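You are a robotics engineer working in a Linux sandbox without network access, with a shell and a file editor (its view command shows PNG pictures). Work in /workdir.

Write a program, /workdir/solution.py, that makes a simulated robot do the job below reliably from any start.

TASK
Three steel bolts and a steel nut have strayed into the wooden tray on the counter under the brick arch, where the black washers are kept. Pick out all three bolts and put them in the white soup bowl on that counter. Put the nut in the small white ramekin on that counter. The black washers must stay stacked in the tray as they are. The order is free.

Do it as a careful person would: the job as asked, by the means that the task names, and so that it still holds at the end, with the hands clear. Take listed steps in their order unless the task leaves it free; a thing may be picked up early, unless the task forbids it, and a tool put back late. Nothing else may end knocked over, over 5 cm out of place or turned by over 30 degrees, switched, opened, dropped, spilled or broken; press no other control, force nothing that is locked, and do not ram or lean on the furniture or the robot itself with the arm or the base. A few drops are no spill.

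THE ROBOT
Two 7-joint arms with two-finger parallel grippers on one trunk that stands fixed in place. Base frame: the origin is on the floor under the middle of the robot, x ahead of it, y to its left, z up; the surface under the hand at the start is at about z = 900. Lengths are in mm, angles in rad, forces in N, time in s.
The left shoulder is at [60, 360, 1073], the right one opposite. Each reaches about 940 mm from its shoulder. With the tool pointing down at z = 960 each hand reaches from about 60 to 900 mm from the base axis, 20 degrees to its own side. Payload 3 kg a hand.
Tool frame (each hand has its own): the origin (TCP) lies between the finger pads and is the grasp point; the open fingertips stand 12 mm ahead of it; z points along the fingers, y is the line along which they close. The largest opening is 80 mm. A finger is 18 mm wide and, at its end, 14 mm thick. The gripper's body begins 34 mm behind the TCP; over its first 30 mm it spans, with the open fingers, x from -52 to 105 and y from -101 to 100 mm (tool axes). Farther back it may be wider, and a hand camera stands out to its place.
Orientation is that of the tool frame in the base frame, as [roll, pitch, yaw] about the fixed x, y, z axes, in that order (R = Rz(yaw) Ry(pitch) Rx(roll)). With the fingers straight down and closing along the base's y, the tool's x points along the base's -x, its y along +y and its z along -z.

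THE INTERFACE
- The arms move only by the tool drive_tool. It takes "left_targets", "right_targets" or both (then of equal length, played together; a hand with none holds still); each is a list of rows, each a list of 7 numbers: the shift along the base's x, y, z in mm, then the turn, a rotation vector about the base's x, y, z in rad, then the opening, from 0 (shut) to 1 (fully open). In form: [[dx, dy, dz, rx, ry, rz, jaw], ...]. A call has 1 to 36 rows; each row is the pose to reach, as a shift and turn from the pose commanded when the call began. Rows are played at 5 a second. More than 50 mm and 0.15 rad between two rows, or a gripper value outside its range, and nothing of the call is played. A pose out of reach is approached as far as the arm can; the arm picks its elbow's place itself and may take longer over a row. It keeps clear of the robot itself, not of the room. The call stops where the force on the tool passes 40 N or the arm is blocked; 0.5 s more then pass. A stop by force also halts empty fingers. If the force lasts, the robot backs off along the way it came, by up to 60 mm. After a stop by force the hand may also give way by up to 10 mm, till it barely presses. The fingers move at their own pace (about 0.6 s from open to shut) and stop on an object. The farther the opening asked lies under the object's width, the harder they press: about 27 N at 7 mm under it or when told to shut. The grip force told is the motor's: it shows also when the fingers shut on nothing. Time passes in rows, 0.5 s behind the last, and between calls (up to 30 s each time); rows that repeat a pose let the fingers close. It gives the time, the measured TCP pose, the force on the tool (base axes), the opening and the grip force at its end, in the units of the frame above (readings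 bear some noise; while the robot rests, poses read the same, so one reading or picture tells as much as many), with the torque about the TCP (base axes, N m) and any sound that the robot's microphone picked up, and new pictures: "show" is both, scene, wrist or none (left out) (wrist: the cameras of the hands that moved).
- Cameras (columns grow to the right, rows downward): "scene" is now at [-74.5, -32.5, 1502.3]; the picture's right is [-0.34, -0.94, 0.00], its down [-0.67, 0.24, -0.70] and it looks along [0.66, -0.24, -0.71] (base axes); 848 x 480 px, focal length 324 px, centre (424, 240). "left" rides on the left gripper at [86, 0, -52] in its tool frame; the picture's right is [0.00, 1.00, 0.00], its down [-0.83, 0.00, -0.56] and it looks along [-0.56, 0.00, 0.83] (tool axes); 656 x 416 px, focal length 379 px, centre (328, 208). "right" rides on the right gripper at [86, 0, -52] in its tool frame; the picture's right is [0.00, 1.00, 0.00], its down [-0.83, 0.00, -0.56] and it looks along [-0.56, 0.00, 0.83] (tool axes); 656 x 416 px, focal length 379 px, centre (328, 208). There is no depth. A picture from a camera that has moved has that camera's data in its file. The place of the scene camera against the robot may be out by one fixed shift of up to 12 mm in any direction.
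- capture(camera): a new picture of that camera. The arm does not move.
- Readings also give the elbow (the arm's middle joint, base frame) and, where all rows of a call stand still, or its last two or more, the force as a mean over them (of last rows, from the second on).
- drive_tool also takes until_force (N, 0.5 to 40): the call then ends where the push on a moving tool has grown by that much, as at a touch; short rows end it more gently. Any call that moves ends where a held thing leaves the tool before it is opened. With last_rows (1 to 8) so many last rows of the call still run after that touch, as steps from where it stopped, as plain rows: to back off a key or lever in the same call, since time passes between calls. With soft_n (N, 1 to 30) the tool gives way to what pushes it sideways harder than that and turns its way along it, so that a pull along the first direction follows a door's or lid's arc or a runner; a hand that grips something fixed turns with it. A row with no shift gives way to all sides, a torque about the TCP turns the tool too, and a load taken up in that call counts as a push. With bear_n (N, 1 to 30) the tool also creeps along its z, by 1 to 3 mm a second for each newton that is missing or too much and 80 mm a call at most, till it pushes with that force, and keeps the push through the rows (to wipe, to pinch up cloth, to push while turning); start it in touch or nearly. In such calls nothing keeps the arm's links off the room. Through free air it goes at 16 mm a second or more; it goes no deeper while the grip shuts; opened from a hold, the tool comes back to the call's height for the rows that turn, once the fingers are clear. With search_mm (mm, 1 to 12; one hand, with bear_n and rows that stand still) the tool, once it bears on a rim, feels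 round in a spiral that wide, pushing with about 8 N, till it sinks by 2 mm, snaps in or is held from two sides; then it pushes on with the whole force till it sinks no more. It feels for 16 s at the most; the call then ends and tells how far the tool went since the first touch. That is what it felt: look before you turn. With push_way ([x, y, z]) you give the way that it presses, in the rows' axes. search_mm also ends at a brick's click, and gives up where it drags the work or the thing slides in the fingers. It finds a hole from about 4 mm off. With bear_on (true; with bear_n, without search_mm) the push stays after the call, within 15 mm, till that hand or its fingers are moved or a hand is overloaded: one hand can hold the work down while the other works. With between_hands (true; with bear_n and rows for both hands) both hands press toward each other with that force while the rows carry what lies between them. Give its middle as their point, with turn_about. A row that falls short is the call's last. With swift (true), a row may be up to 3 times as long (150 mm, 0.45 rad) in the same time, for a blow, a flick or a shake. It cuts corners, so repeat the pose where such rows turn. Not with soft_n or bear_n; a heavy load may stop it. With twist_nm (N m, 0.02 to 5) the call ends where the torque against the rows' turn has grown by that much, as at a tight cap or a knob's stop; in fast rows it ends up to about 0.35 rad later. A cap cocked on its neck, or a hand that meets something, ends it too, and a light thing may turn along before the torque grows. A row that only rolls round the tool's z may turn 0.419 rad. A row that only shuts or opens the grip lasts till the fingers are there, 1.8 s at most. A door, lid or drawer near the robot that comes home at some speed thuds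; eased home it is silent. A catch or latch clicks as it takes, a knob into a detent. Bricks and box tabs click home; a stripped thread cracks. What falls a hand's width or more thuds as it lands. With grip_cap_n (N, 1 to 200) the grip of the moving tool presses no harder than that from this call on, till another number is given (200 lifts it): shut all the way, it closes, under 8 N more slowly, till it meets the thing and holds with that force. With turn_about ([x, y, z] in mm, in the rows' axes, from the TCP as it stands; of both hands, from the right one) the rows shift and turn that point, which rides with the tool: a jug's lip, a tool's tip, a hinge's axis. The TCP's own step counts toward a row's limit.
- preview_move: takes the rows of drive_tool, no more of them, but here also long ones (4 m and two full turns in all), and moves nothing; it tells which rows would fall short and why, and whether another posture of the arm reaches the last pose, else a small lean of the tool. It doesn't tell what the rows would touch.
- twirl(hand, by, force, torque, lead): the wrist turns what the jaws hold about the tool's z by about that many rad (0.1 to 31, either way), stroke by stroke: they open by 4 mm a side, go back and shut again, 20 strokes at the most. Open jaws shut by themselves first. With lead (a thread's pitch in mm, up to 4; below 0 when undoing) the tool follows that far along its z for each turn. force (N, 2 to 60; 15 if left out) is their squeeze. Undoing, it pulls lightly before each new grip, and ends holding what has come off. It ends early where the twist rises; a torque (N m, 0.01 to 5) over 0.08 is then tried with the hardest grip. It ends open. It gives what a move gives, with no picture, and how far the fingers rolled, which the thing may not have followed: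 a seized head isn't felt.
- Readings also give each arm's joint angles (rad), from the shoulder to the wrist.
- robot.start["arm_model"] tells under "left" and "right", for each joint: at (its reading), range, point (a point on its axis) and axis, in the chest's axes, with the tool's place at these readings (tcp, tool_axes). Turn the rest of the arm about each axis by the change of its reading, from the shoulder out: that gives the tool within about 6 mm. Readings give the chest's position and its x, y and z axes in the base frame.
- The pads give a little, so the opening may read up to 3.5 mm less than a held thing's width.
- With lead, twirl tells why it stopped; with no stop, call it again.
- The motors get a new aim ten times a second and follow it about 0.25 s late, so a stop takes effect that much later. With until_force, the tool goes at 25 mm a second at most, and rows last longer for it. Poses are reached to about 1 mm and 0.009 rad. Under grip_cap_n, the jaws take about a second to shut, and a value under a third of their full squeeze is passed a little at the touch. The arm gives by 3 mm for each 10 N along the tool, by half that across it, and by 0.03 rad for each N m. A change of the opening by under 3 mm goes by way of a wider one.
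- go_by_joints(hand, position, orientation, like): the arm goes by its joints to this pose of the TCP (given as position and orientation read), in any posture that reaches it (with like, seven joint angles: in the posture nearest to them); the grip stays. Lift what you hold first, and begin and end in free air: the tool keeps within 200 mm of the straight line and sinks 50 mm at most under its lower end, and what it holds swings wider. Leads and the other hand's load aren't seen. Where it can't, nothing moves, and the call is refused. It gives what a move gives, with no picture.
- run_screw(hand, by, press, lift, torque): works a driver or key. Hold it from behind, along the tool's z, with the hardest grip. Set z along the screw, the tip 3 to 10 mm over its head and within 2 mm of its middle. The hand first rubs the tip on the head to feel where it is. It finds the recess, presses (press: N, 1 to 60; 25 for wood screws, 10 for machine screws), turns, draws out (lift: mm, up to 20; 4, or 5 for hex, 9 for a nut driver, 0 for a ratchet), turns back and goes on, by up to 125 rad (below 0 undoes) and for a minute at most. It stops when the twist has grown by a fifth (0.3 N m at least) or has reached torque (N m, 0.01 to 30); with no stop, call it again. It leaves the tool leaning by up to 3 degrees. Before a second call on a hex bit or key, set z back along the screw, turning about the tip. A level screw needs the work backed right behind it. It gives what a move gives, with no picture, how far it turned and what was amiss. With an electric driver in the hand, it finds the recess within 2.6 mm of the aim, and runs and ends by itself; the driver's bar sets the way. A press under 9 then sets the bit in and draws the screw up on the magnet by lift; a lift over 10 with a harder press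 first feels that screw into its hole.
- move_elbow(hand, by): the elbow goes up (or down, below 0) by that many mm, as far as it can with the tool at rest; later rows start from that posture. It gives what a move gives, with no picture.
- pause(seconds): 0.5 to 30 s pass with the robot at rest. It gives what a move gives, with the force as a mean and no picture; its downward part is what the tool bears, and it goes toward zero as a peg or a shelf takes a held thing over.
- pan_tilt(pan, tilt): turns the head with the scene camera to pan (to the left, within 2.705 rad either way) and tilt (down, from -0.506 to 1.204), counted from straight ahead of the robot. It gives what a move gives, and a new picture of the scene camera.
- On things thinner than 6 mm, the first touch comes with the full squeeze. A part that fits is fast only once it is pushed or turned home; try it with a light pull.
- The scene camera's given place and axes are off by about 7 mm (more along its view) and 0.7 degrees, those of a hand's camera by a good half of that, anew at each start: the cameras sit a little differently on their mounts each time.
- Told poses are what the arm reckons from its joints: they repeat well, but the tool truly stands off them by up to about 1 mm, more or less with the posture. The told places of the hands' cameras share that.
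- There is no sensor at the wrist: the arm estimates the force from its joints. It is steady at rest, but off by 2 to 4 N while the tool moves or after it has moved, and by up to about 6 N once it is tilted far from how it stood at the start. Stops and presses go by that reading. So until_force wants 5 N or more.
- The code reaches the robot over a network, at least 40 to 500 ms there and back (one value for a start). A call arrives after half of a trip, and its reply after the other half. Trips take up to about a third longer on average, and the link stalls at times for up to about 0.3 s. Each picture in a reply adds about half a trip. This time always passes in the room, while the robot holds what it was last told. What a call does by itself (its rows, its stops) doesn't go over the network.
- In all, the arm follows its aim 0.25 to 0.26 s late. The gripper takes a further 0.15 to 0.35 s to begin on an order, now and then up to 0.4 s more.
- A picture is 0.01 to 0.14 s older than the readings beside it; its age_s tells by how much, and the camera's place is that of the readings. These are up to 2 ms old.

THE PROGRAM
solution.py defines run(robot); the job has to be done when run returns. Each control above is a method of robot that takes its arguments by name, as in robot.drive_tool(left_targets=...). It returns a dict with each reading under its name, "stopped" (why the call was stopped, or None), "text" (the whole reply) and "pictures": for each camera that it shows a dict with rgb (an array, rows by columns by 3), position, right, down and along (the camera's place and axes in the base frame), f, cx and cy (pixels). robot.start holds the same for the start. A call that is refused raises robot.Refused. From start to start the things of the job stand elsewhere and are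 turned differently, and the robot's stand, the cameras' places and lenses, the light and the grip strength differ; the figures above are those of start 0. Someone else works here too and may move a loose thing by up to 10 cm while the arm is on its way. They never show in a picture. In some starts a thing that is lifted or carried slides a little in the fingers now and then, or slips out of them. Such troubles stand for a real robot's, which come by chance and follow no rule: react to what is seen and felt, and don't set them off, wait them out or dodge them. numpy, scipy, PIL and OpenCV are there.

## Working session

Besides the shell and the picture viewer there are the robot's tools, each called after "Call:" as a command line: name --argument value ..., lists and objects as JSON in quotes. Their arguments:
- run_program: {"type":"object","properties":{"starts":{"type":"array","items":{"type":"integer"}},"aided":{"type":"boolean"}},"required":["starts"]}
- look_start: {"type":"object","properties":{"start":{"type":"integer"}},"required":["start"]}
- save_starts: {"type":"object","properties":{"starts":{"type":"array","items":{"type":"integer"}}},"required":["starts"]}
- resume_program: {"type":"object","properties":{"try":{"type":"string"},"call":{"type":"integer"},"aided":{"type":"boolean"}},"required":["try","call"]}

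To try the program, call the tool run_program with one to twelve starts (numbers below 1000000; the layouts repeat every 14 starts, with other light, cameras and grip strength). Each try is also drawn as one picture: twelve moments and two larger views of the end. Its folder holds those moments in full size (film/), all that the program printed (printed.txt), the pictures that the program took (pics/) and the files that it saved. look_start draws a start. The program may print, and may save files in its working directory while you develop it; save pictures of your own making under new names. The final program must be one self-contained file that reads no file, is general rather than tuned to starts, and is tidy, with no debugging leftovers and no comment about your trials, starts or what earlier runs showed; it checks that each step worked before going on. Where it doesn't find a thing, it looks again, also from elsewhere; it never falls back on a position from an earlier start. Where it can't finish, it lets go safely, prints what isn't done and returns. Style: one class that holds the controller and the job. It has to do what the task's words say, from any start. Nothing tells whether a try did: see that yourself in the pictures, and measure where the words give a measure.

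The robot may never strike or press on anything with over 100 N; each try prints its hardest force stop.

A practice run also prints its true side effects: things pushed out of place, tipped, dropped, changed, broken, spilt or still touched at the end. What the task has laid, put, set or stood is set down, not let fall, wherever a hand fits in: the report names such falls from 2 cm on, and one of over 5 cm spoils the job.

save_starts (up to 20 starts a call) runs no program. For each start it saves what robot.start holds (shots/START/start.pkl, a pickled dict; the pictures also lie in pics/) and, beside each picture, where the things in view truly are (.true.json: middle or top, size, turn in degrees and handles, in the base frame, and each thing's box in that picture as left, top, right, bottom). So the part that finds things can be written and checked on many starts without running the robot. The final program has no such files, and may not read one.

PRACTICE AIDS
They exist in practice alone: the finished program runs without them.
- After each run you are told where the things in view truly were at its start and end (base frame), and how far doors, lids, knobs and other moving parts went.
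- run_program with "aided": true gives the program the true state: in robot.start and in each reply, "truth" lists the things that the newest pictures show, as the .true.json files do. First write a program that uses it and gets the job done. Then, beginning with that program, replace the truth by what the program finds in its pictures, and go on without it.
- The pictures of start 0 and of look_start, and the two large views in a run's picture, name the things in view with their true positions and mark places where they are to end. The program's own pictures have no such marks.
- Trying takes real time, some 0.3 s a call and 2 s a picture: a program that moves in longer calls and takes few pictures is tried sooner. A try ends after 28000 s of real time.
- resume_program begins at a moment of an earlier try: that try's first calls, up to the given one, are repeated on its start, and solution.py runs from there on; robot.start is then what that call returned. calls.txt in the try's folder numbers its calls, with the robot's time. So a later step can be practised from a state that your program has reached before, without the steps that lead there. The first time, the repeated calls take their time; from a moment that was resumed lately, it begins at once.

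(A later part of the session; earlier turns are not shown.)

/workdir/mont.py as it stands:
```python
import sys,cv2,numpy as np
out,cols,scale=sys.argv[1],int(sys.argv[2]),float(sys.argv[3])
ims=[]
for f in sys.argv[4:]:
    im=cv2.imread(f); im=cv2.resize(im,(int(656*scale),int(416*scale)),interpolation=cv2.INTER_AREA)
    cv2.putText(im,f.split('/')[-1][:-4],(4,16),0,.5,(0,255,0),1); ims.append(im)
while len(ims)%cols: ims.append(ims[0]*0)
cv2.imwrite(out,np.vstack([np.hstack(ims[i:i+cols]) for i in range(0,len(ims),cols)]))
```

Call:
run_program --starts '[3001,3002,3003,3004,3005,3006,3007,3008,3009,3010,3011,3012]'

```text
start 3001: the program ran to its end; ended at 245 s after 101 calls; force stops 0; side effects: none; picture: runs/021_start3001/film.png
truly, at the start (base frame, mm): bolt middle [732.0, 155.0, 912.0], turned 180.0 degrees; soup bowl middle [566.0, -395.0, 924.0], turned 110.0 degrees; bolt middle [652.0, 35.0, 912.0], turned 180.0 degrees; bolt middle [732.0, 35.0, 912.0], turned 180.0 degrees; nut middle [652.0, 155.0, 911.0], turned -180.0 degrees; ramekin middle [802.0, -291.0, 925.0], turned -122.0 degrees; tap washer middle [692.0, 95.0, 909.0], turned -180.0 degrees; tap washer middle [692.0, 95.0, 915.0], turned 180.0 degrees; tap washer middle [692.0, 95.0, 921.0], turned 180.0 degrees; batter jug middle [609.0, 402.0, 955.0], turned 150.0 degrees; fruit tray middle [692.0, 95.0, 917.0], turned -180.0 degrees; wafer iron switch middle [810.0, 332.0, 927.0], turned to -11.0 degrees (shut -11.0, open 11.0)
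truly, at the end (base frame, mm): bolt middle [559.0, -396.0, 920.0], turned 94.0 degrees; soup bowl middle [566.0, -395.0, 924.0], turned 110.0 degrees; bolt middle [565.0, -407.0, 911.0], turned -179.0 degrees; bolt middle [564.0, -377.0, 911.0], turned -180.0 degrees; nut middle [803.0, -291.0, 909.0], turned -176.0 degrees; ramekin middle [802.0, -291.0, 925.0], turned -122.0 degrees; tap washer middle [692.0, 95.0, 921.0], turned 180.0 degrees; batter jug middle [609.0, 402.0, 955.0], turned 150.0 degrees; air fryer heat knob middle [830.0, -812.0, 1135.0], turned to 0.0 degrees (shut 0.0, open 150.0); blender lid middle [950.0, -585.0, 1267.0], turned -118.0 degrees; blender dial middle [870.0, -542.0, 987.0], turned to 0.0 degrees (shut 0.0, open 100.0)
truly, parts that move: wafer iron switch turns from -11 (shut) to 11 (open) degrees: -11 at the start, -11 to -11 on the way, -11 at the end; wafer iron lid turns from 0 (shut) to 92 (open) degrees: -0 at the start, -0 to -0 on the way, -0 at the end; scale pan slides from 0 (shut) to 20 (open) mm: 0 at the start, 0 to 0 on the way, 0 at the end; scale needle turns from 0 (shut) to 365 (open) degrees: 0 at the start, 0 to 0 on the way, 0 at the end; blender dial turns from 0 (shut) to 100 (open) degrees: 0 at the start, 0 to 0 on the way, 0 at the end; air fryer heat knob turns from 0 (shut) to 150 (open) degrees: 0 at the start, 0 to 0 on the way, 0 at the end
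Done: the bolts and the nut are in their vessels.

start 3002: the program ran to its end; ended at 305 s after 141 calls; force stops 0; side effects: none; picture: runs/021_start3002/film.png
truly, at the start (base frame, mm): bolt middle [782.0, 205.0, 912.0], turned 180.0 degrees; soup bowl middle [835.0, -199.0, 924.0], turned 89.0 degrees; bolt middle [702.0, 85.0, 912.0], turned 180.0 degrees; bolt middle [782.0, 85.0, 912.0], turned 180.0 degrees; nut middle [702.0, 205.0, 911.0], turned 180.0 degrees; ramekin middle [780.0, -382.0, 925.0], turned 88.0 degrees; tap washer middle [742.0, 145.0, 909.0], turned 180.0 degrees; tap washer middle [742.0, 145.0, 915.0], turned 180.0 degrees; tap washer middle [742.0, 145.0, 921.0], turned 180.0 degrees; batter jug middle [659.0, 452.0, 955.0], turned 150.0 degrees; fruit tray middle [742.0, 145.0, 917.0], turned 180.0 degrees; wafer iron switch middle [860.0, 382.0, 927.0], turned to -11.0 degrees (shut -11.0, open 11.0)
truly, at the end (base frame, mm): bolt middle [828.0, -198.0, 920.0], turned 118.0 degrees; soup bowl middle [835.0, -199.0, 924.0], turned 89.0 degrees; bolt middle [833.0, -181.0, 911.0], turned -180.0 degrees; bolt middle [829.0, -208.0, 911.0], turned 170.0 degrees; nut middle [779.0, -381.0, 909.0], turned 158.0 degrees; ramekin middle [780.0, -382.0, 925.0], turned 88.0 degrees; tap washer middle [742.0, 145.0, 921.0], turned 180.0 degrees; batter jug middle [659.0, 452.0, 955.0], turned 150.0 degrees; air fryer heat knob middle [880.0, -763.0, 1135.0], turned to 0.0 degrees (shut 0.0, open 150.0)
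truly, parts that move: wafer iron switch turns from -11 (shut) to 11 (open) degrees: -11 at the start, -11 to -11 on the way, -11 at the end; wafer iron lid turns from 0 (shut) to 92 (open) degrees: -0 at the start, -0 to -0 on the way, -0 at the end; blender dial turns from 0 (shut) to 100 (open) degrees: 0 at the start, 0 to 0 on the way, 0 at the end; air fryer heat knob turns from 0 (shut) to 150 (open) degrees: 0 at the start, 0 to 0 on the way, 0 at the end; air fryer timer turns from 0 (shut) to 240 (open) degrees: 0 at the start, 0 to 0 on the way, 0 at the end
The bolt cannot be reached as planned; starting over.
Done: the bolts and the nut are in their vessels.

start 3003: the program ran to its end; ended at 241 s after 103 calls; force stops 0; side effects: none; picture: runs/021_start3003/film.png
truly, at the start (base frame, mm): bolt middle [732.0, 155.0, 912.0], turned 180.0 degrees; soup bowl middle [705.0, -191.0, 924.0], turned 73.0 degrees; bolt middle [652.0, 35.0, 912.0], turned 180.0 degrees; bolt middle [732.0, 35.0, 912.0], turned 180.0 degrees; nut middle [652.0, 155.0, 911.0], turned 180.0 degrees; ramekin middle [695.0, -399.0, 925.0], turned 17.0 degrees; tap washer middle [692.0, 95.0, 909.0], turned 180.0 degrees; tap washer middle [692.0, 95.0, 915.0], turned 180.0 degrees; tap washer middle [692.0, 95.0, 921.0], turned 180.0 degrees; batter jug middle [609.0, 402.0, 955.0], turned 150.0 degrees; fruit tray middle [692.0, 95.0, 917.0], turned 180.0 degrees; wafer iron switch middle [810.0, 332.0, 927.0], turned to -11.0 degrees (shut -11.0, open 11.0); wafer iron lid middle [936.0, 320.0, 977.0], turned to -0.0 degrees (shut 0.0, open 92.0); wafer iron middle [940.0, 320.0, 930.0], turned -90.0 degrees; blender dial middle [870.0,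 -543.0, 987.0], turned to 0.0 degrees (shut 0.0, open 100.0)
truly, at the end (base frame, mm): bolt middle [704.0, -188.0, 911.0], turned 179.0 degrees; soup bowl middle [705.0, -191.0, 924.0], turned 73.0 degrees; bolt middle [704.0, -171.0, 911.0], turned -177.0 degrees; bolt middle [703.0, -206.0, 911.0], turned 175.0 degrees; nut middle [694.0, -397.0, 909.0], turned -176.0 degrees; ramekin middle [695.0, -399.0, 925.0], turned 17.0 degrees; tap washer middle [692.0, 95.0, 921.0], turned 180.0 degrees; batter jug middle [609.0, 402.0, 955.0], turned 150.0 degrees; air fryer heat knob middle [830.0, -813.0, 1135.0], turned to 0.0 degrees (shut 0.0, open 150.0); blender lid middle [950.0, -585.0, 1267.0], turned -118.0 degrees; blender dial middle [870.0, -543.0, 987.0], turned to 0.0 degrees (shut 0.0, open 100.0)
truly, parts that move: wafer iron switch turns from -11 (shut) to 11 (open) degrees: -11 at the start, -11 to -11 on the way, -11 at the end; wafer iron lid turns from 0 (shut) to 92 (open) degrees: -0 at the start, -0 to -0 on the way, -0 at the end; blender dial turns from 0 (shut) to 100 (open) degrees: 0 at the start, 0 to 0 on the way, 0 at the end; scale pan slides from 0 (shut) to 20 (open) mm: 0 at the start, 0 to 0 on the way, 0 at the end; scale needle turns from 0 (shut) to 365 (open) degrees: 0 at the start, 0 to 0 on the way, 0 at the end; air fryer heat knob turns from 0 (shut) to 150 (open) degrees: 0 at the start, 0 to 0 on the way, 0 at the end
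Done: the bolts and the nut are in their vessels.

start 3004: the program ran to its end; ended at 216 s after 100 calls; force stops 0; side effects: none; picture: runs/021_start3004/film.png
truly, at the start (base frame, mm): bolt middle [732.0, 205.0, 912.0], turned 180.0 degrees; soup bowl middle [657.0, -87.0, 924.0], turned -4.0 degrees; bolt middle [652.0, 85.0, 912.0], turned 180.0 degrees; bolt middle [732.0, 85.0, 912.0], turned 180.0 degrees; nut middle [652.0, 205.0, 911.0], turned 180.0 degrees; ramekin middle [601.0, -291.0, 925.0], turned -64.0 degrees; tap washer middle [692.0, 145.0, 909.0], turned 180.0 degrees; tap washer middle [692.0, 145.0, 915.0], turned 180.0 degrees; tap washer middle [692.0, 145.0, 921.0], turned 180.0 degrees; fruit tray middle [692.0, 145.0, 917.0], turned 180.0 degrees; batter jug middle [609.0, 452.0, 955.0], turned 150.0 degrees; wafer iron switch middle [810.0, 382.0, 927.0], turned to -11.0 degrees (shut -11.0, open 11.0); blender dial middle [870.0, -493.0, 987.0], turned to 0.0 degrees (shut 0.0, open 100.0)
truly, at the end (base frame, mm): bolt middle [657.0, -92.0, 911.0], turned 171.0 degrees; soup bowl middle [657.0, -87.0, 924.0], turned -4.0 degrees; bolt middle [655.0, -74.0, 911.0], turned 174.0 degrees; bolt middle [651.0, -106.0, 911.0], turned 165.0 degrees; nut middle [602.0, -293.0, 909.0], turned 106.0 degrees; ramekin middle [601.0, -291.0, 925.0], turned -64.0 degrees; tap washer middle [692.0, 145.0, 921.0], turned 180.0 degrees; batter jug middle [609.0, 452.0, 955.0], turned 150.0 degrees; air fryer heat knob middle [830.0, -763.0, 1135.0], turned to 0.0 degrees (shut 0.0, open 150.0); air fryer timer middle [800.0, -829.0, 1135.0], turned to 0.0 degrees (shut 0.0, open 240.0); blender lid middle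 [950.0, -535.0, 1267.0], turned -118.0 degrees; blender dial middle [870.0, -493.0, 987.0], turned to 0.0 degrees (shut 0.0, open 100.0)
truly, parts that move: wafer iron switch turns from -11 (shut) to 11 (open) degrees: -11 at the start, -11 to -11 on the way, -11 at the end; blender dial turns from 0 (shut) to 100 (open) degrees: 0 at the start, 0 to 0 on the way, 0 at the end; wafer iron lid turns from 0 (shut) to 92 (open) degrees: -0 at the start, -0 to -0 on the way, -0 at the end; air fryer heat knob turns from 0 (shut) to 150 (open) degrees: 0 at the start, 0 to 0 on the way, 0 at the end; air fryer timer turns from 0 (shut) to 240 (open) degrees: 0 at the start, 0 to 0 on the way, 0 at the end
Done: the bolts and the nut are in their vessels.

start 3005: the program ran to its end; ended at 329 s after 149 calls; force stops 0; side effects: none; picture: runs/021_start3005/film.png
truly, at the start (base frame, mm): bolt middle [832.0, 255.0, 912.0], turned 180.0 degrees; soup bowl middle [917.0, -191.0, 924.0], turned 141.0 degrees; bolt middle [752.0, 135.0, 912.0], turned 180.0 degrees; bolt middle [832.0, 135.0, 912.0], turned 180.0 degrees; nut middle [752.0, 255.0, 911.0], turned -180.0 degrees; ramekin middle [661.0, -327.0, 925.0], turned -33.0 degrees; tap washer middle [792.0, 195.0, 909.0], turned -180.0 degrees; tap washer middle [792.0, 195.0, 915.0], turned 180.0 degrees; tap washer middle [792.0, 195.0, 921.0], turned 180.0 degrees; fruit tray middle [792.0, 195.0, 917.0], turned -180.0 degrees; batter jug middle [709.0, 502.0, 955.0], turned 150.0 degrees
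truly, at the end (base frame, mm): bolt middle [905.0, -186.0, 919.0], turned -162.0 degrees; soup bowl middle [917.0, -191.0, 924.0], turned 141.0 degrees; bolt middle [912.0, -203.0, 911.0], turned -174.0 degrees; nut middle [659.0, -328.0, 909.0], turned 169.0 degrees; ramekin middle [661.0, -327.0, 925.0], turned -33.0 degrees; tap washer middle [792.0, 195.0, 921.0], turned 180.0 degrees; batter jug middle [709.0, 502.0, 955.0], turned 150.0 degrees
truly, parts that move: wafer iron switch turns from -11 (shut) to 11 (open) degrees: -11 at the start, -11 to -11 on the way, -11 at the end; wafer iron lid turns from 0 (shut) to 92 (open) degrees: -0 at the start, -0 to -0 on the way, -0 at the end; blender dial turns from 0 (shut) to 100 (open) degrees: 0 at the start, 0 to 0 on the way, 0 at the end; air fryer heat knob turns from 0 (shut) to 150 (open) degrees: 0 at the start, 0 to 0 on the way, 0 at the end; air fryer timer turns from 0 (shut) to 240 (open) degrees: 0 at the start, 0 to 0 on the way, 0 at the end
Looking for a bolt.
Looking for a bolt.
Done: the bolts and the nut are in their vessels.

start 3006: the program ran to its end; ended at 331 s after 139 calls; force stops 0; side effects: none; picture: runs/021_start3006/film.png
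truly, at the start (base frame, mm): bolt middle [832.0, 155.0, 912.0], turned 180.0 degrees; soup bowl middle [853.0, -208.0, 924.0], turned 98.0 degrees; bolt middle [752.0, 35.0, 912.0], turned 180.0 degrees; bolt middle [832.0, 35.0, 912.0], turned 180.0 degrees; nut middle [752.0, 155.0, 911.0], turned 180.0 degrees; ramekin middle [829.0, -484.0, 925.0], turned -138.0 degrees; tap washer middle [792.0, 95.0, 909.0], turned 180.0 degrees; tap washer middle [792.0, 95.0, 915.0], turned 180.0 degrees; tap washer middle [792.0, 95.0, 921.0], turned 180.0 degrees; batter jug middle [709.0, 402.0, 955.0], turned 150.0 degrees
truly, at the end (base frame, mm): bolt middle [847.0, -201.0, 911.0], turned 163.0 degrees; soup bowl middle [853.0, -207.0, 924.0], turned 98.0 degrees; bolt middle [847.0, -219.0, 911.0], turned 163.0 degrees; bolt middle [857.0, -189.0, 911.0], turned 171.0 degrees; ramekin middle [829.0, -484.0, 925.0], turned -138.0 degrees; tap washer middle [792.0, 95.0, 921.0], turned 180.0 degrees; batter jug middle [709.0, 402.0, 955.0], turned 150.0 degrees
truly, parts that move: wafer iron switch turns from -11 (shut) to 11 (open) degrees: -11 at the start, -11 to -11 on the way, -11 at the end; wafer iron lid turns from 0 (shut) to 92 (open) degrees: -0 at the start, -0 to -0 on the way, -0 at the end; blender dial turns from 0 (shut) to 100 (open) degrees: 0 at the start, 0 to 0 on the way, 0 at the end; air fryer heat knob turns from 0 (shut) to 150 (open) degrees: 0 at the start, 0 to 0 on the way, 0 at the end; air fryer basket slides from 0 (shut) to 160 (open) mm: 0 at the start, 0 to 0 on the way, 0 at the end; air fryer timer turns from 0 (shut) to 240 (open) degrees: 0 at the start, 0 to 0 on the way, 0 at the end
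Done: the bolts and the nut are in their vessels.

start 3007: the program ran to its end; ended at 289 s after 123 calls; force stops 0; side effects: none; picture: runs/021_start3007/film.png
truly, at the start (base frame, mm): bolt middle [782.0, 205.0, 912.0], turned 180.0 degrees; soup bowl middle [669.0, -116.0, 924.0], turned 70.0 degrees; bolt middle [702.0, 85.0, 912.0], turned 180.0 degrees; bolt middle [782.0, 85.0, 912.0], turned 180.0 degrees; nut middle [702.0, 205.0, 911.0], turned 180.0 degrees; ramekin middle [660.0, -542.0, 925.0], turned -94.0 degrees; tap washer middle [742.0, 145.0, 909.0], turned 180.0 degrees; tap washer middle [742.0, 145.0, 915.0], turned 180.0 degrees; tap washer middle [742.0, 145.0, 921.0], turned 180.0 degrees; fruit tray middle [742.0, 145.0, 917.0], turned 180.0 degrees; batter jug middle [659.0, 452.0, 955.0], turned 150.0 degrees; wafer iron switch middle [860.0, 382.0, 927.0], turned to -11.0 degrees (shut -11.0, open 11.0)
truly, at the end (base frame, mm): bolt middle [661.0, -108.0, 919.0], turned -114.0 degrees; soup bowl middle [669.0, -116.0, 924.0], turned 70.0 degrees; bolt middle [668.0, -129.0, 911.0], turned -179.0 degrees; bolt middle [668.0, -102.0, 911.0], turned 176.0 degrees; nut middle [659.0, -542.0, 909.0], turned 150.0 degrees; ramekin middle [660.0, -542.0, 925.0], turned -94.0 degrees; tap washer middle [742.0, 145.0, 921.0], turned 180.0 degrees; batter jug middle [659.0, 452.0, 955.0], turned 150.0 degrees; air fryer heat knob middle [880.0, -763.0, 1135.0], turned to 0.0 degrees (shut 0.0, open 150.0)
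truly, parts that move: wafer iron switch turns from -11 (shut) to 11 (open) degrees: -11 at the start, -11 to -11 on the way, -11 at the end; wafer iron lid turns from 0 (shut) to 92 (open) degrees: -0 at the start, -0 to -0 on the way, -0 at the end; blender dial turns from 0 (shut) to 100 (open) degrees: 0 at the start, 0 to 0 on the way, 0 at the end; air fryer heat knob turns from 0 (shut) to 150 (open) degrees: 0 at the start, 0 to 0 on the way, 0 at the end; air fryer timer turns from 0 (shut) to 240 (open) degrees: 0 at the start, 0 to 0 on the way, 0 at the end; air fryer basket slides from 0 (shut) to 160 (open) mm: 0 at the start, 0 to 0 on the way, 0 at the end
The bolt cannot be reached as planned; starting over.
Done: the bolts and the nut are in their vessels.

start 3008: the program ran to its end; ended at 248 s after 113 calls; force stops 0; side effects: none; picture: runs/021_start3008/film.png
truly, at the start (base frame, mm): bolt middle [782.0, 155.0, 912.0], turned 180.0 degrees; soup bowl middle [757.0, -188.0, 924.0], turned -87.0 degrees; bolt middle [702.0, 35.0, 912.0], turned 180.0 degrees; bolt middle [782.0, 35.0, 912.0], turned 180.0 degrees; nut middle [702.0, 155.0, 911.0], turned 180.0 degrees; ramekin middle [572.0, -224.0, 925.0], turned -172.0 degrees; tap washer middle [742.0, 95.0, 909.0], turned 180.0 degrees; tap washer middle [742.0, 95.0, 915.0], turned 180.0 degrees; tap washer middle [742.0, 95.0, 921.0], turned 180.0 degrees; batter jug middle [659.0, 402.0, 955.0], turned 150.0 degrees; fruit tray middle [742.0, 95.0, 917.0], turned 180.0 degrees; wafer iron switch middle [860.0, 332.0, 927.0], turned to -11.0 degrees (shut -11.0, open 11.0)
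truly, at the end (base frame, mm): bolt middle [748.0, -193.0, 918.0], turned 150.0 degrees; soup bowl middle [757.0, -188.0, 924.0], turned -87.0 degrees; bolt middle [755.0, -169.0, 911.0], turned -178.0 degrees; nut middle [570.0, -225.0, 909.0], turned 175.0 degrees; ramekin middle [572.0, -224.0, 925.0], turned -172.0 degrees; tap washer middle [742.0, 95.0, 921.0], turned 180.0 degrees; batter jug middle [659.0, 402.0, 955.0], turned 150.0 degrees
truly, parts that move: wafer iron switch turns from -11 (shut) to 11 (open) degrees: -11 at the start, -11 to -11 on the way, -11 at the end; wafer iron lid turns from 0 (shut) to 92 (open) degrees: -0 at the start, -0 to -0 on the way, -0 at the end; blender dial turns from 0 (shut) to 100 (open) degrees: 0 at the start, 0 to 0 on the way, 0 at the end; air fryer heat knob turns from 0 (shut) to 150 (open) degrees: 0 at the start, 0 to 0 on the way, 0 at the end
The bolt slipped out of the fingers.
Done: the bolts and the nut are in their vessels.

start 3009: the program ran to its end; ended at 249 s after 114 calls; force stops 0; side effects: none; picture: runs/021_start3009/film.png
truly, at the start (base frame, mm): bolt middle [782.0, 155.0, 912.0], turned 180.0 degrees; soup bowl middle [612.0, -156.0, 924.0], turned -12.0 degrees; bolt middle [702.0, 35.0, 912.0], turned 180.0 degrees; bolt middle [782.0, 35.0, 912.0], turned 180.0 degrees; nut middle [702.0, 155.0, 911.0], turned -180.0 degrees; ramekin middle [623.0, -404.0, 925.0], turned 130.0 degrees; tap washer middle [742.0, 95.0, 909.0], turned -180.0 degrees; tap washer middle [742.0, 95.0, 915.0], turned 180.0 degrees; tap washer middle [742.0, 95.0, 921.0], turned 180.0 degrees; batter jug middle [659.0, 402.0, 955.0], turned 150.0 degrees; fruit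 tray middle [742.0, 95.0, 917.0], turned -180.0 degrees; wafer iron switch middle [860.0, 332.0, 927.0], turned to -11.0 degrees (shut -11.0, open 11.0)
truly, at the end (base frame, mm): bolt middle [613.0, -159.0, 911.0], turned 174.0 degrees; soup bowl middle [612.0, -156.0, 924.0], turned -12.0 degrees; bolt middle [611.0, -141.0, 911.0], turned 176.0 degrees; bolt middle [610.0, -177.0, 911.0], turned 172.0 degrees; nut middle [621.0, -402.0, 909.0], turned 163.0 degrees; ramekin middle [623.0, -404.0, 925.0], turned 130.0 degrees; tap washer middle [742.0, 95.0, 921.0], turned -180.0 degrees; batter jug middle [659.0, 402.0, 955.0], turned 150.0 degrees
truly, parts that move: wafer iron switch turns from -11 (shut) to 11 (open) degrees: -11 at the start, -11 to -11 on the way, -11 at the end; wafer iron lid turns from 0 (shut) to 92 (open) degrees: -0 at the start, -0 to -0 on the way, -0 at the end; blender dial turns from 0 (shut) to 100 (open) degrees: 0 at the start, 0 to 0 on the way, 0 at the end
The nut slipped out of the fingers.
Done: the bolts and the nut are in their vessels.

start 3010: the program ran to its end; ended at 299 s after 121 calls; force stops 0; side effects: none; picture: runs/021_start3010/film.png
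truly, at the start (base frame, mm): bolt middle [782.0, 155.0, 912.0], turned 180.0 degrees; soup bowl middle [782.0, -218.0, 924.0], turned 160.0 degrees; bolt middle [702.0, 35.0, 912.0], turned 180.0 degrees; bolt middle [782.0, 35.0, 912.0], turned 180.0 degrees; nut middle [702.0, 155.0, 911.0], turned 180.0 degrees; ramekin middle [786.0, -386.0, 925.0], turned 95.0 degrees; tap washer middle [742.0, 95.0, 909.0], turned 180.0 degrees; tap washer middle [742.0, 95.0, 915.0], turned 180.0 degrees; tap washer middle [742.0, 95.0, 921.0], turned 180.0 degrees; fruit tray middle [742.0, 95.0, 917.0], turned 180.0 degrees; batter jug middle [659.0, 402.0, 955.0], turned 150.0 degrees; wafer iron switch middle [860.0, 332.0, 927.0], turned to -11.0 degrees (shut -11.0, open 11.0); wafer iron lid middle [986.0, 320.0, 977.0], turned to -0.0 degrees (shut 0.0, open 92.0); wafer iron middle [990.0, 320.0, 930.0], turned -90.0 degrees
truly, at the end (base frame, mm): bolt middle [781.0, -216.0, 920.0], turned 109.0 degrees; soup bowl middle [782.0, -218.0, 924.0], turned 160.0 degrees; bolt middle [781.0, -199.0, 911.0], turned 180.0 degrees; bolt middle [781.0, -229.0, 911.0], turned 180.0 degrees; nut middle [783.0, -384.0, 909.0], turned 159.0 degrees; ramekin middle [786.0, -386.0, 925.0], turned 95.0 degrees; tap washer middle [742.0, 95.0, 921.0], turned 180.0 degrees; batter jug middle [659.0, 402.0, 955.0], turned 150.0 degrees
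truly, parts that move: wafer iron switch turns from -11 (shut) to 11 (open) degrees: -11 at the start, -11 to -11 on the way, -11 at the end; wafer iron lid turns from 0 (shut) to 92 (open) degrees: -0 at the start, -0 to -0 on the way, -0 at the end; blender dial turns from 0 (shut) to 100 (open) degrees: 0 at the start, 0 to 0 on the way, 0 at the end
The bolt slipped out of the fingers.
The bolt slipped out of the fingers.
Done: the bolts and the nut are in their vessels.

start 3011: the program ran to its end; ended at 304 s after 139 calls; force stops 0; side effects: none; picture: runs/021_start3011/film.png
truly, at the start (base frame, mm): bolt middle [832.0, 155.0, 912.0], turned 180.0 degrees; soup bowl middle [878.0, -280.0, 924.0], turned 24.0 degrees; bolt middle [752.0, 35.0, 912.0], turned 180.0 degrees; bolt middle [832.0, 35.0, 912.0], turned 180.0 degrees; nut middle [752.0, 155.0, 911.0], turned 180.0 degrees; ramekin middle [807.0, -481.0, 925.0], turned 60.0 degrees; tap washer middle [792.0, 95.0, 909.0], turned 180.0 degrees; tap washer middle [792.0, 95.0, 915.0], turned 180.0 degrees; tap washer middle [792.0, 95.0, 921.0], turned 180.0 degrees; fruit tray middle [792.0, 95.0, 917.0], turned 180.0 degrees; batter jug middle [709.0, 402.0, 955.0], turned 150.0 degrees
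truly, at the end (base frame, mm): bolt middle [878.0, -279.0, 911.0], turned 172.0 degrees; soup bowl middle [878.0, -280.0, 924.0], turned 24.0 degrees; bolt middle [874.0, -297.0, 911.0], turned 171.0 degrees; bolt middle [879.0, -263.0, 911.0], turned 179.0 degrees; ramekin middle [807.0, -481.0, 925.0], turned 60.0 degrees; tap washer middle [792.0, 95.0, 921.0], turned 180.0 degrees; batter jug middle [709.0, 402.0, 955.0], turned 150.0 degrees
truly, parts that move: wafer iron switch turns from -11 (shut) to 11 (open) degrees: -11 at the start, -11 to -11 on the way, -11 at the end; wafer iron lid turns from 0 (shut) to 92 (open) degrees: -0 at the start, -0 to -0 on the way, -0 at the end; blender dial turns from 0 (shut) to 100 (open) degrees: 0 at the start, 0 to 0 on the way, 0 at the end; air fryer heat knob turns from 0 (shut) to 150 (open) degrees: 0 at the start, 0 to 0 on the way, 0 at the end; air fryer basket slides from 0 (shut) to 160 (open) mm: 0 at the start, 0 to 0 on the way, 0 at the end; air fryer timer turns from 0 (shut) to 240 (open) degrees: 0 at the start, 0 to 0 on the way, 0 at the end
Done: the bolts and the nut are in their vessels.

start 3012: the program ran to its end; ended at 305 s after 127 calls; force stops 0; side effects: none; picture: runs/021_start3012/film.png
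truly, at the start (base frame, mm): bolt middle [782.0, 255.0, 912.0], turned 180.0 degrees; soup bowl middle [789.0, -87.0, 924.0], turned -104.0 degrees; bolt middle [702.0, 135.0, 912.0], turned 180.0 degrees; bolt middle [782.0, 135.0, 912.0], turned 180.0 degrees; nut middle [702.0, 255.0, 911.0], turned 180.0 degrees; ramekin middle [730.0, -296.0, 925.0], turned 91.0 degrees; tap washer middle [742.0, 195.0, 909.0], turned 180.0 degrees; tap washer middle [742.0, 195.0, 915.0], turned 180.0 degrees; tap washer middle [742.0, 195.0, 921.0], turned 180.0 degrees; batter jug middle [659.0, 502.0, 955.0], turned 150.0 degrees; fruit tray middle [742.0, 195.0, 917.0], turned 180.0 degrees; wafer iron switch middle [860.0, 432.0, 927.0], turned to -11.0 degrees (shut -11.0, open 11.0)
truly, at the end (base frame, mm): bolt middle [788.0, -86.0, 911.0], turned -11.0 degrees; soup bowl middle [789.0, -88.0, 924.0], turned -104.0 degrees; bolt middle [781.0, -102.0, 911.0], turned 160.0 degrees; bolt middle [789.0, -69.0, 911.0], turned 179.0 degrees; nut middle [731.0, -296.0, 909.0], turned -175.0 degrees; ramekin middle [730.0, -296.0, 925.0], turned 91.0 degrees; tap washer middle [742.0, 195.0, 921.0], turned 180.0 degrees; batter jug middle [659.0, 502.0, 955.0], turned 150.0 degrees; air fryer heat knob middle [880.0, -713.0, 1135.0], turned to 0.0 degrees (shut 0.0, open 150.0); air fryer timer middle [850.0, -779.0, 1135.0], turned to 0.0 degrees (shut 0.0, open 240.0)
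truly, parts that move: wafer iron switch turns from -11 (shut) to 11 (open) degrees: -11 at the start, -11 to -11 on the way, -11 at the end; wafer iron lid turns from 0 (shut) to 92 (open) degrees: -0 at the start, -0 to -0 on the way, -0 at the end; blender dial turns from 0 (shut) to 100 (open) degrees: 0 at the start, 0 to 0 on the way, 0 at the end; air fryer heat knob turns from 0 (shut) to 150 (open) degrees: 0 at the start, 0 to 0 on the way, 0 at the end; air fryer timer turns from 0 (shut) to 240 (open) degrees: 0 at the start, 0 to 0 on the way, 0 at the end
The bolt cannot be reached as planned; starting over.
Looking for a bolt.
Done: the bolts and the nut are in their vessels.
```

```bash
cd /workdir && cmp sol.py solution.py && echo same && cat last.sh && ls runs | tail -15 && bash last.sh runs/021_start30*
```

```text
same
fs=""; for d in "$@"; do fs="$fs $(ls $d/pics/*.png | grep -v scene | tail -3 | tr '\n' ' ')"; done; python3 mont.py dbg/m.png 6 0.45 $fs
020_start2005
020_start2008
020_start2011
021_start3001
021_start3002
021_start3003
021_start3004
021_start3005
021_start3006
021_start3007
021_start3008
021_start3009
021_start3010
021_start3011
021_start3012
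```

View /workdir/dbg/m.png

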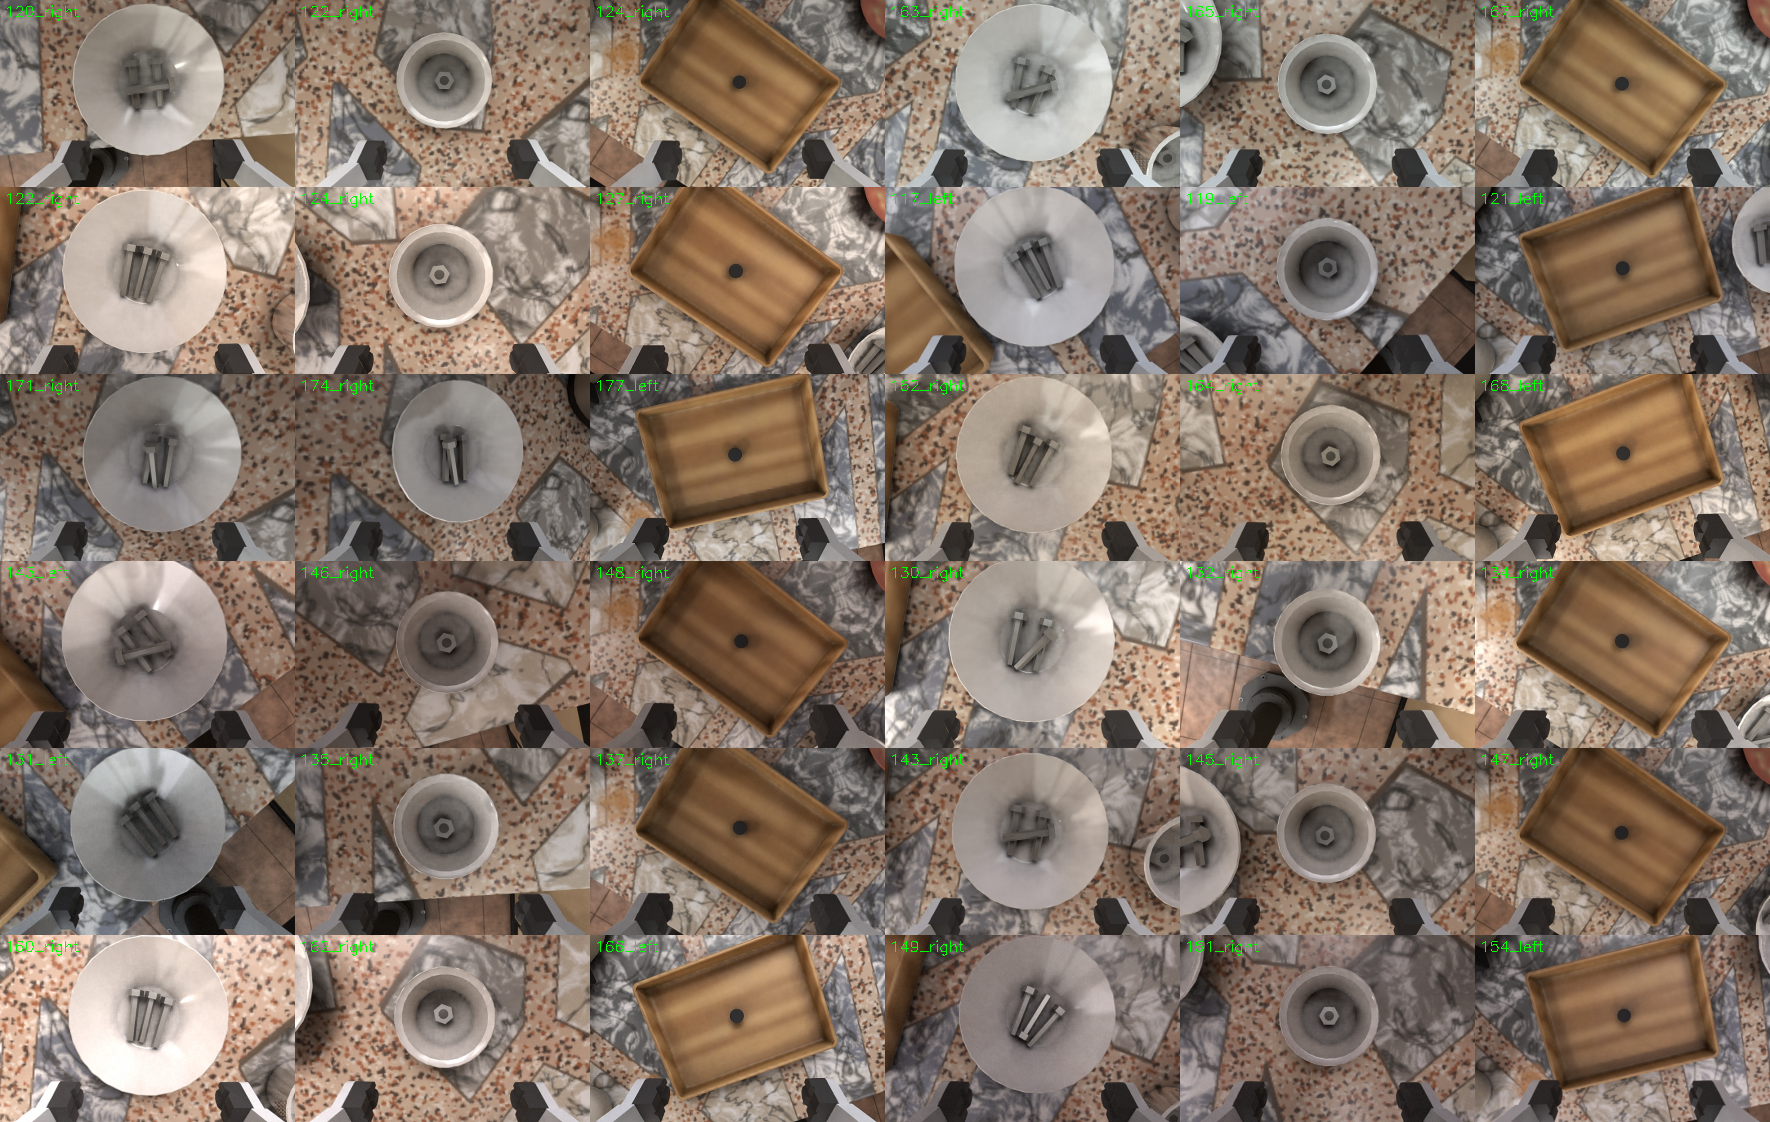

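```bash
cd /workdir && d=runs/021_start3005 && ls $d && cat $d/printed.txt | tail -20 && ls $d/pics/*.png | tail -14 && tail -25 $d/calls.txt | cut -c1-160
```

```text
calls.txt
film
film.png
pics
printed.txt
solution.py
Looking for a bolt.
Looking for a bolt.
Done: the bolts and the nut are in their vessels.
runs/021_start3005/pics/119_left.png
runs/021_start3005/pics/128_left.png
runs/021_start3005/pics/136_left.png
runs/021_start3005/pics/141_right.png
runs/021_start3005/pics/150_right.png
runs/021_start3005/pics/158_right.png
runs/021_start3005/pics/160_right.png
runs/021_start3005/pics/162_right.png
runs/021_start3005/pics/165_right.png
runs/021_start3005/pics/167_right.png
runs/021_start3005/pics/169_right.png
runs/021_start3005/pics/171_right.png
runs/021_start3005/pics/174_right.png
runs/021_start3005/pics/177_left.png
125 270.7 s drive_tool
126 273.1 s drive_tool
127 274.4 s drive_tool
128 276.2 s drive_tool
129 277.8 s drive_tool
130 280.0 s drive_tool
131 280.0 s capture
132 283.9 s drive_tool
133 284.0 s capture
134 289.8 s drive_tool
135 289.8 s capture
136 295.7 s drive_tool
137 295.8 s capture
138 300.5 s drive_tool
139 300.6 s capture
140 305.2 s drive_tool
141 305.3 s capture
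142 310.1 s drive_tool
143 310.2 s capture
144 315.4 s drive_tool
145 315.4 s capture
146 322.2 s drive_tool
147 325.3 s drive_tool
148 325.4 s capture
149 329.3 s drive_tool
```

```bash
cd /workdir && d=runs/021_start3005 && python3 mont.py dbg/m2.png 3 0.9 $(ls $d/pics/*.png | grep -v scene | tail -6)
```

```text
(no output)
```

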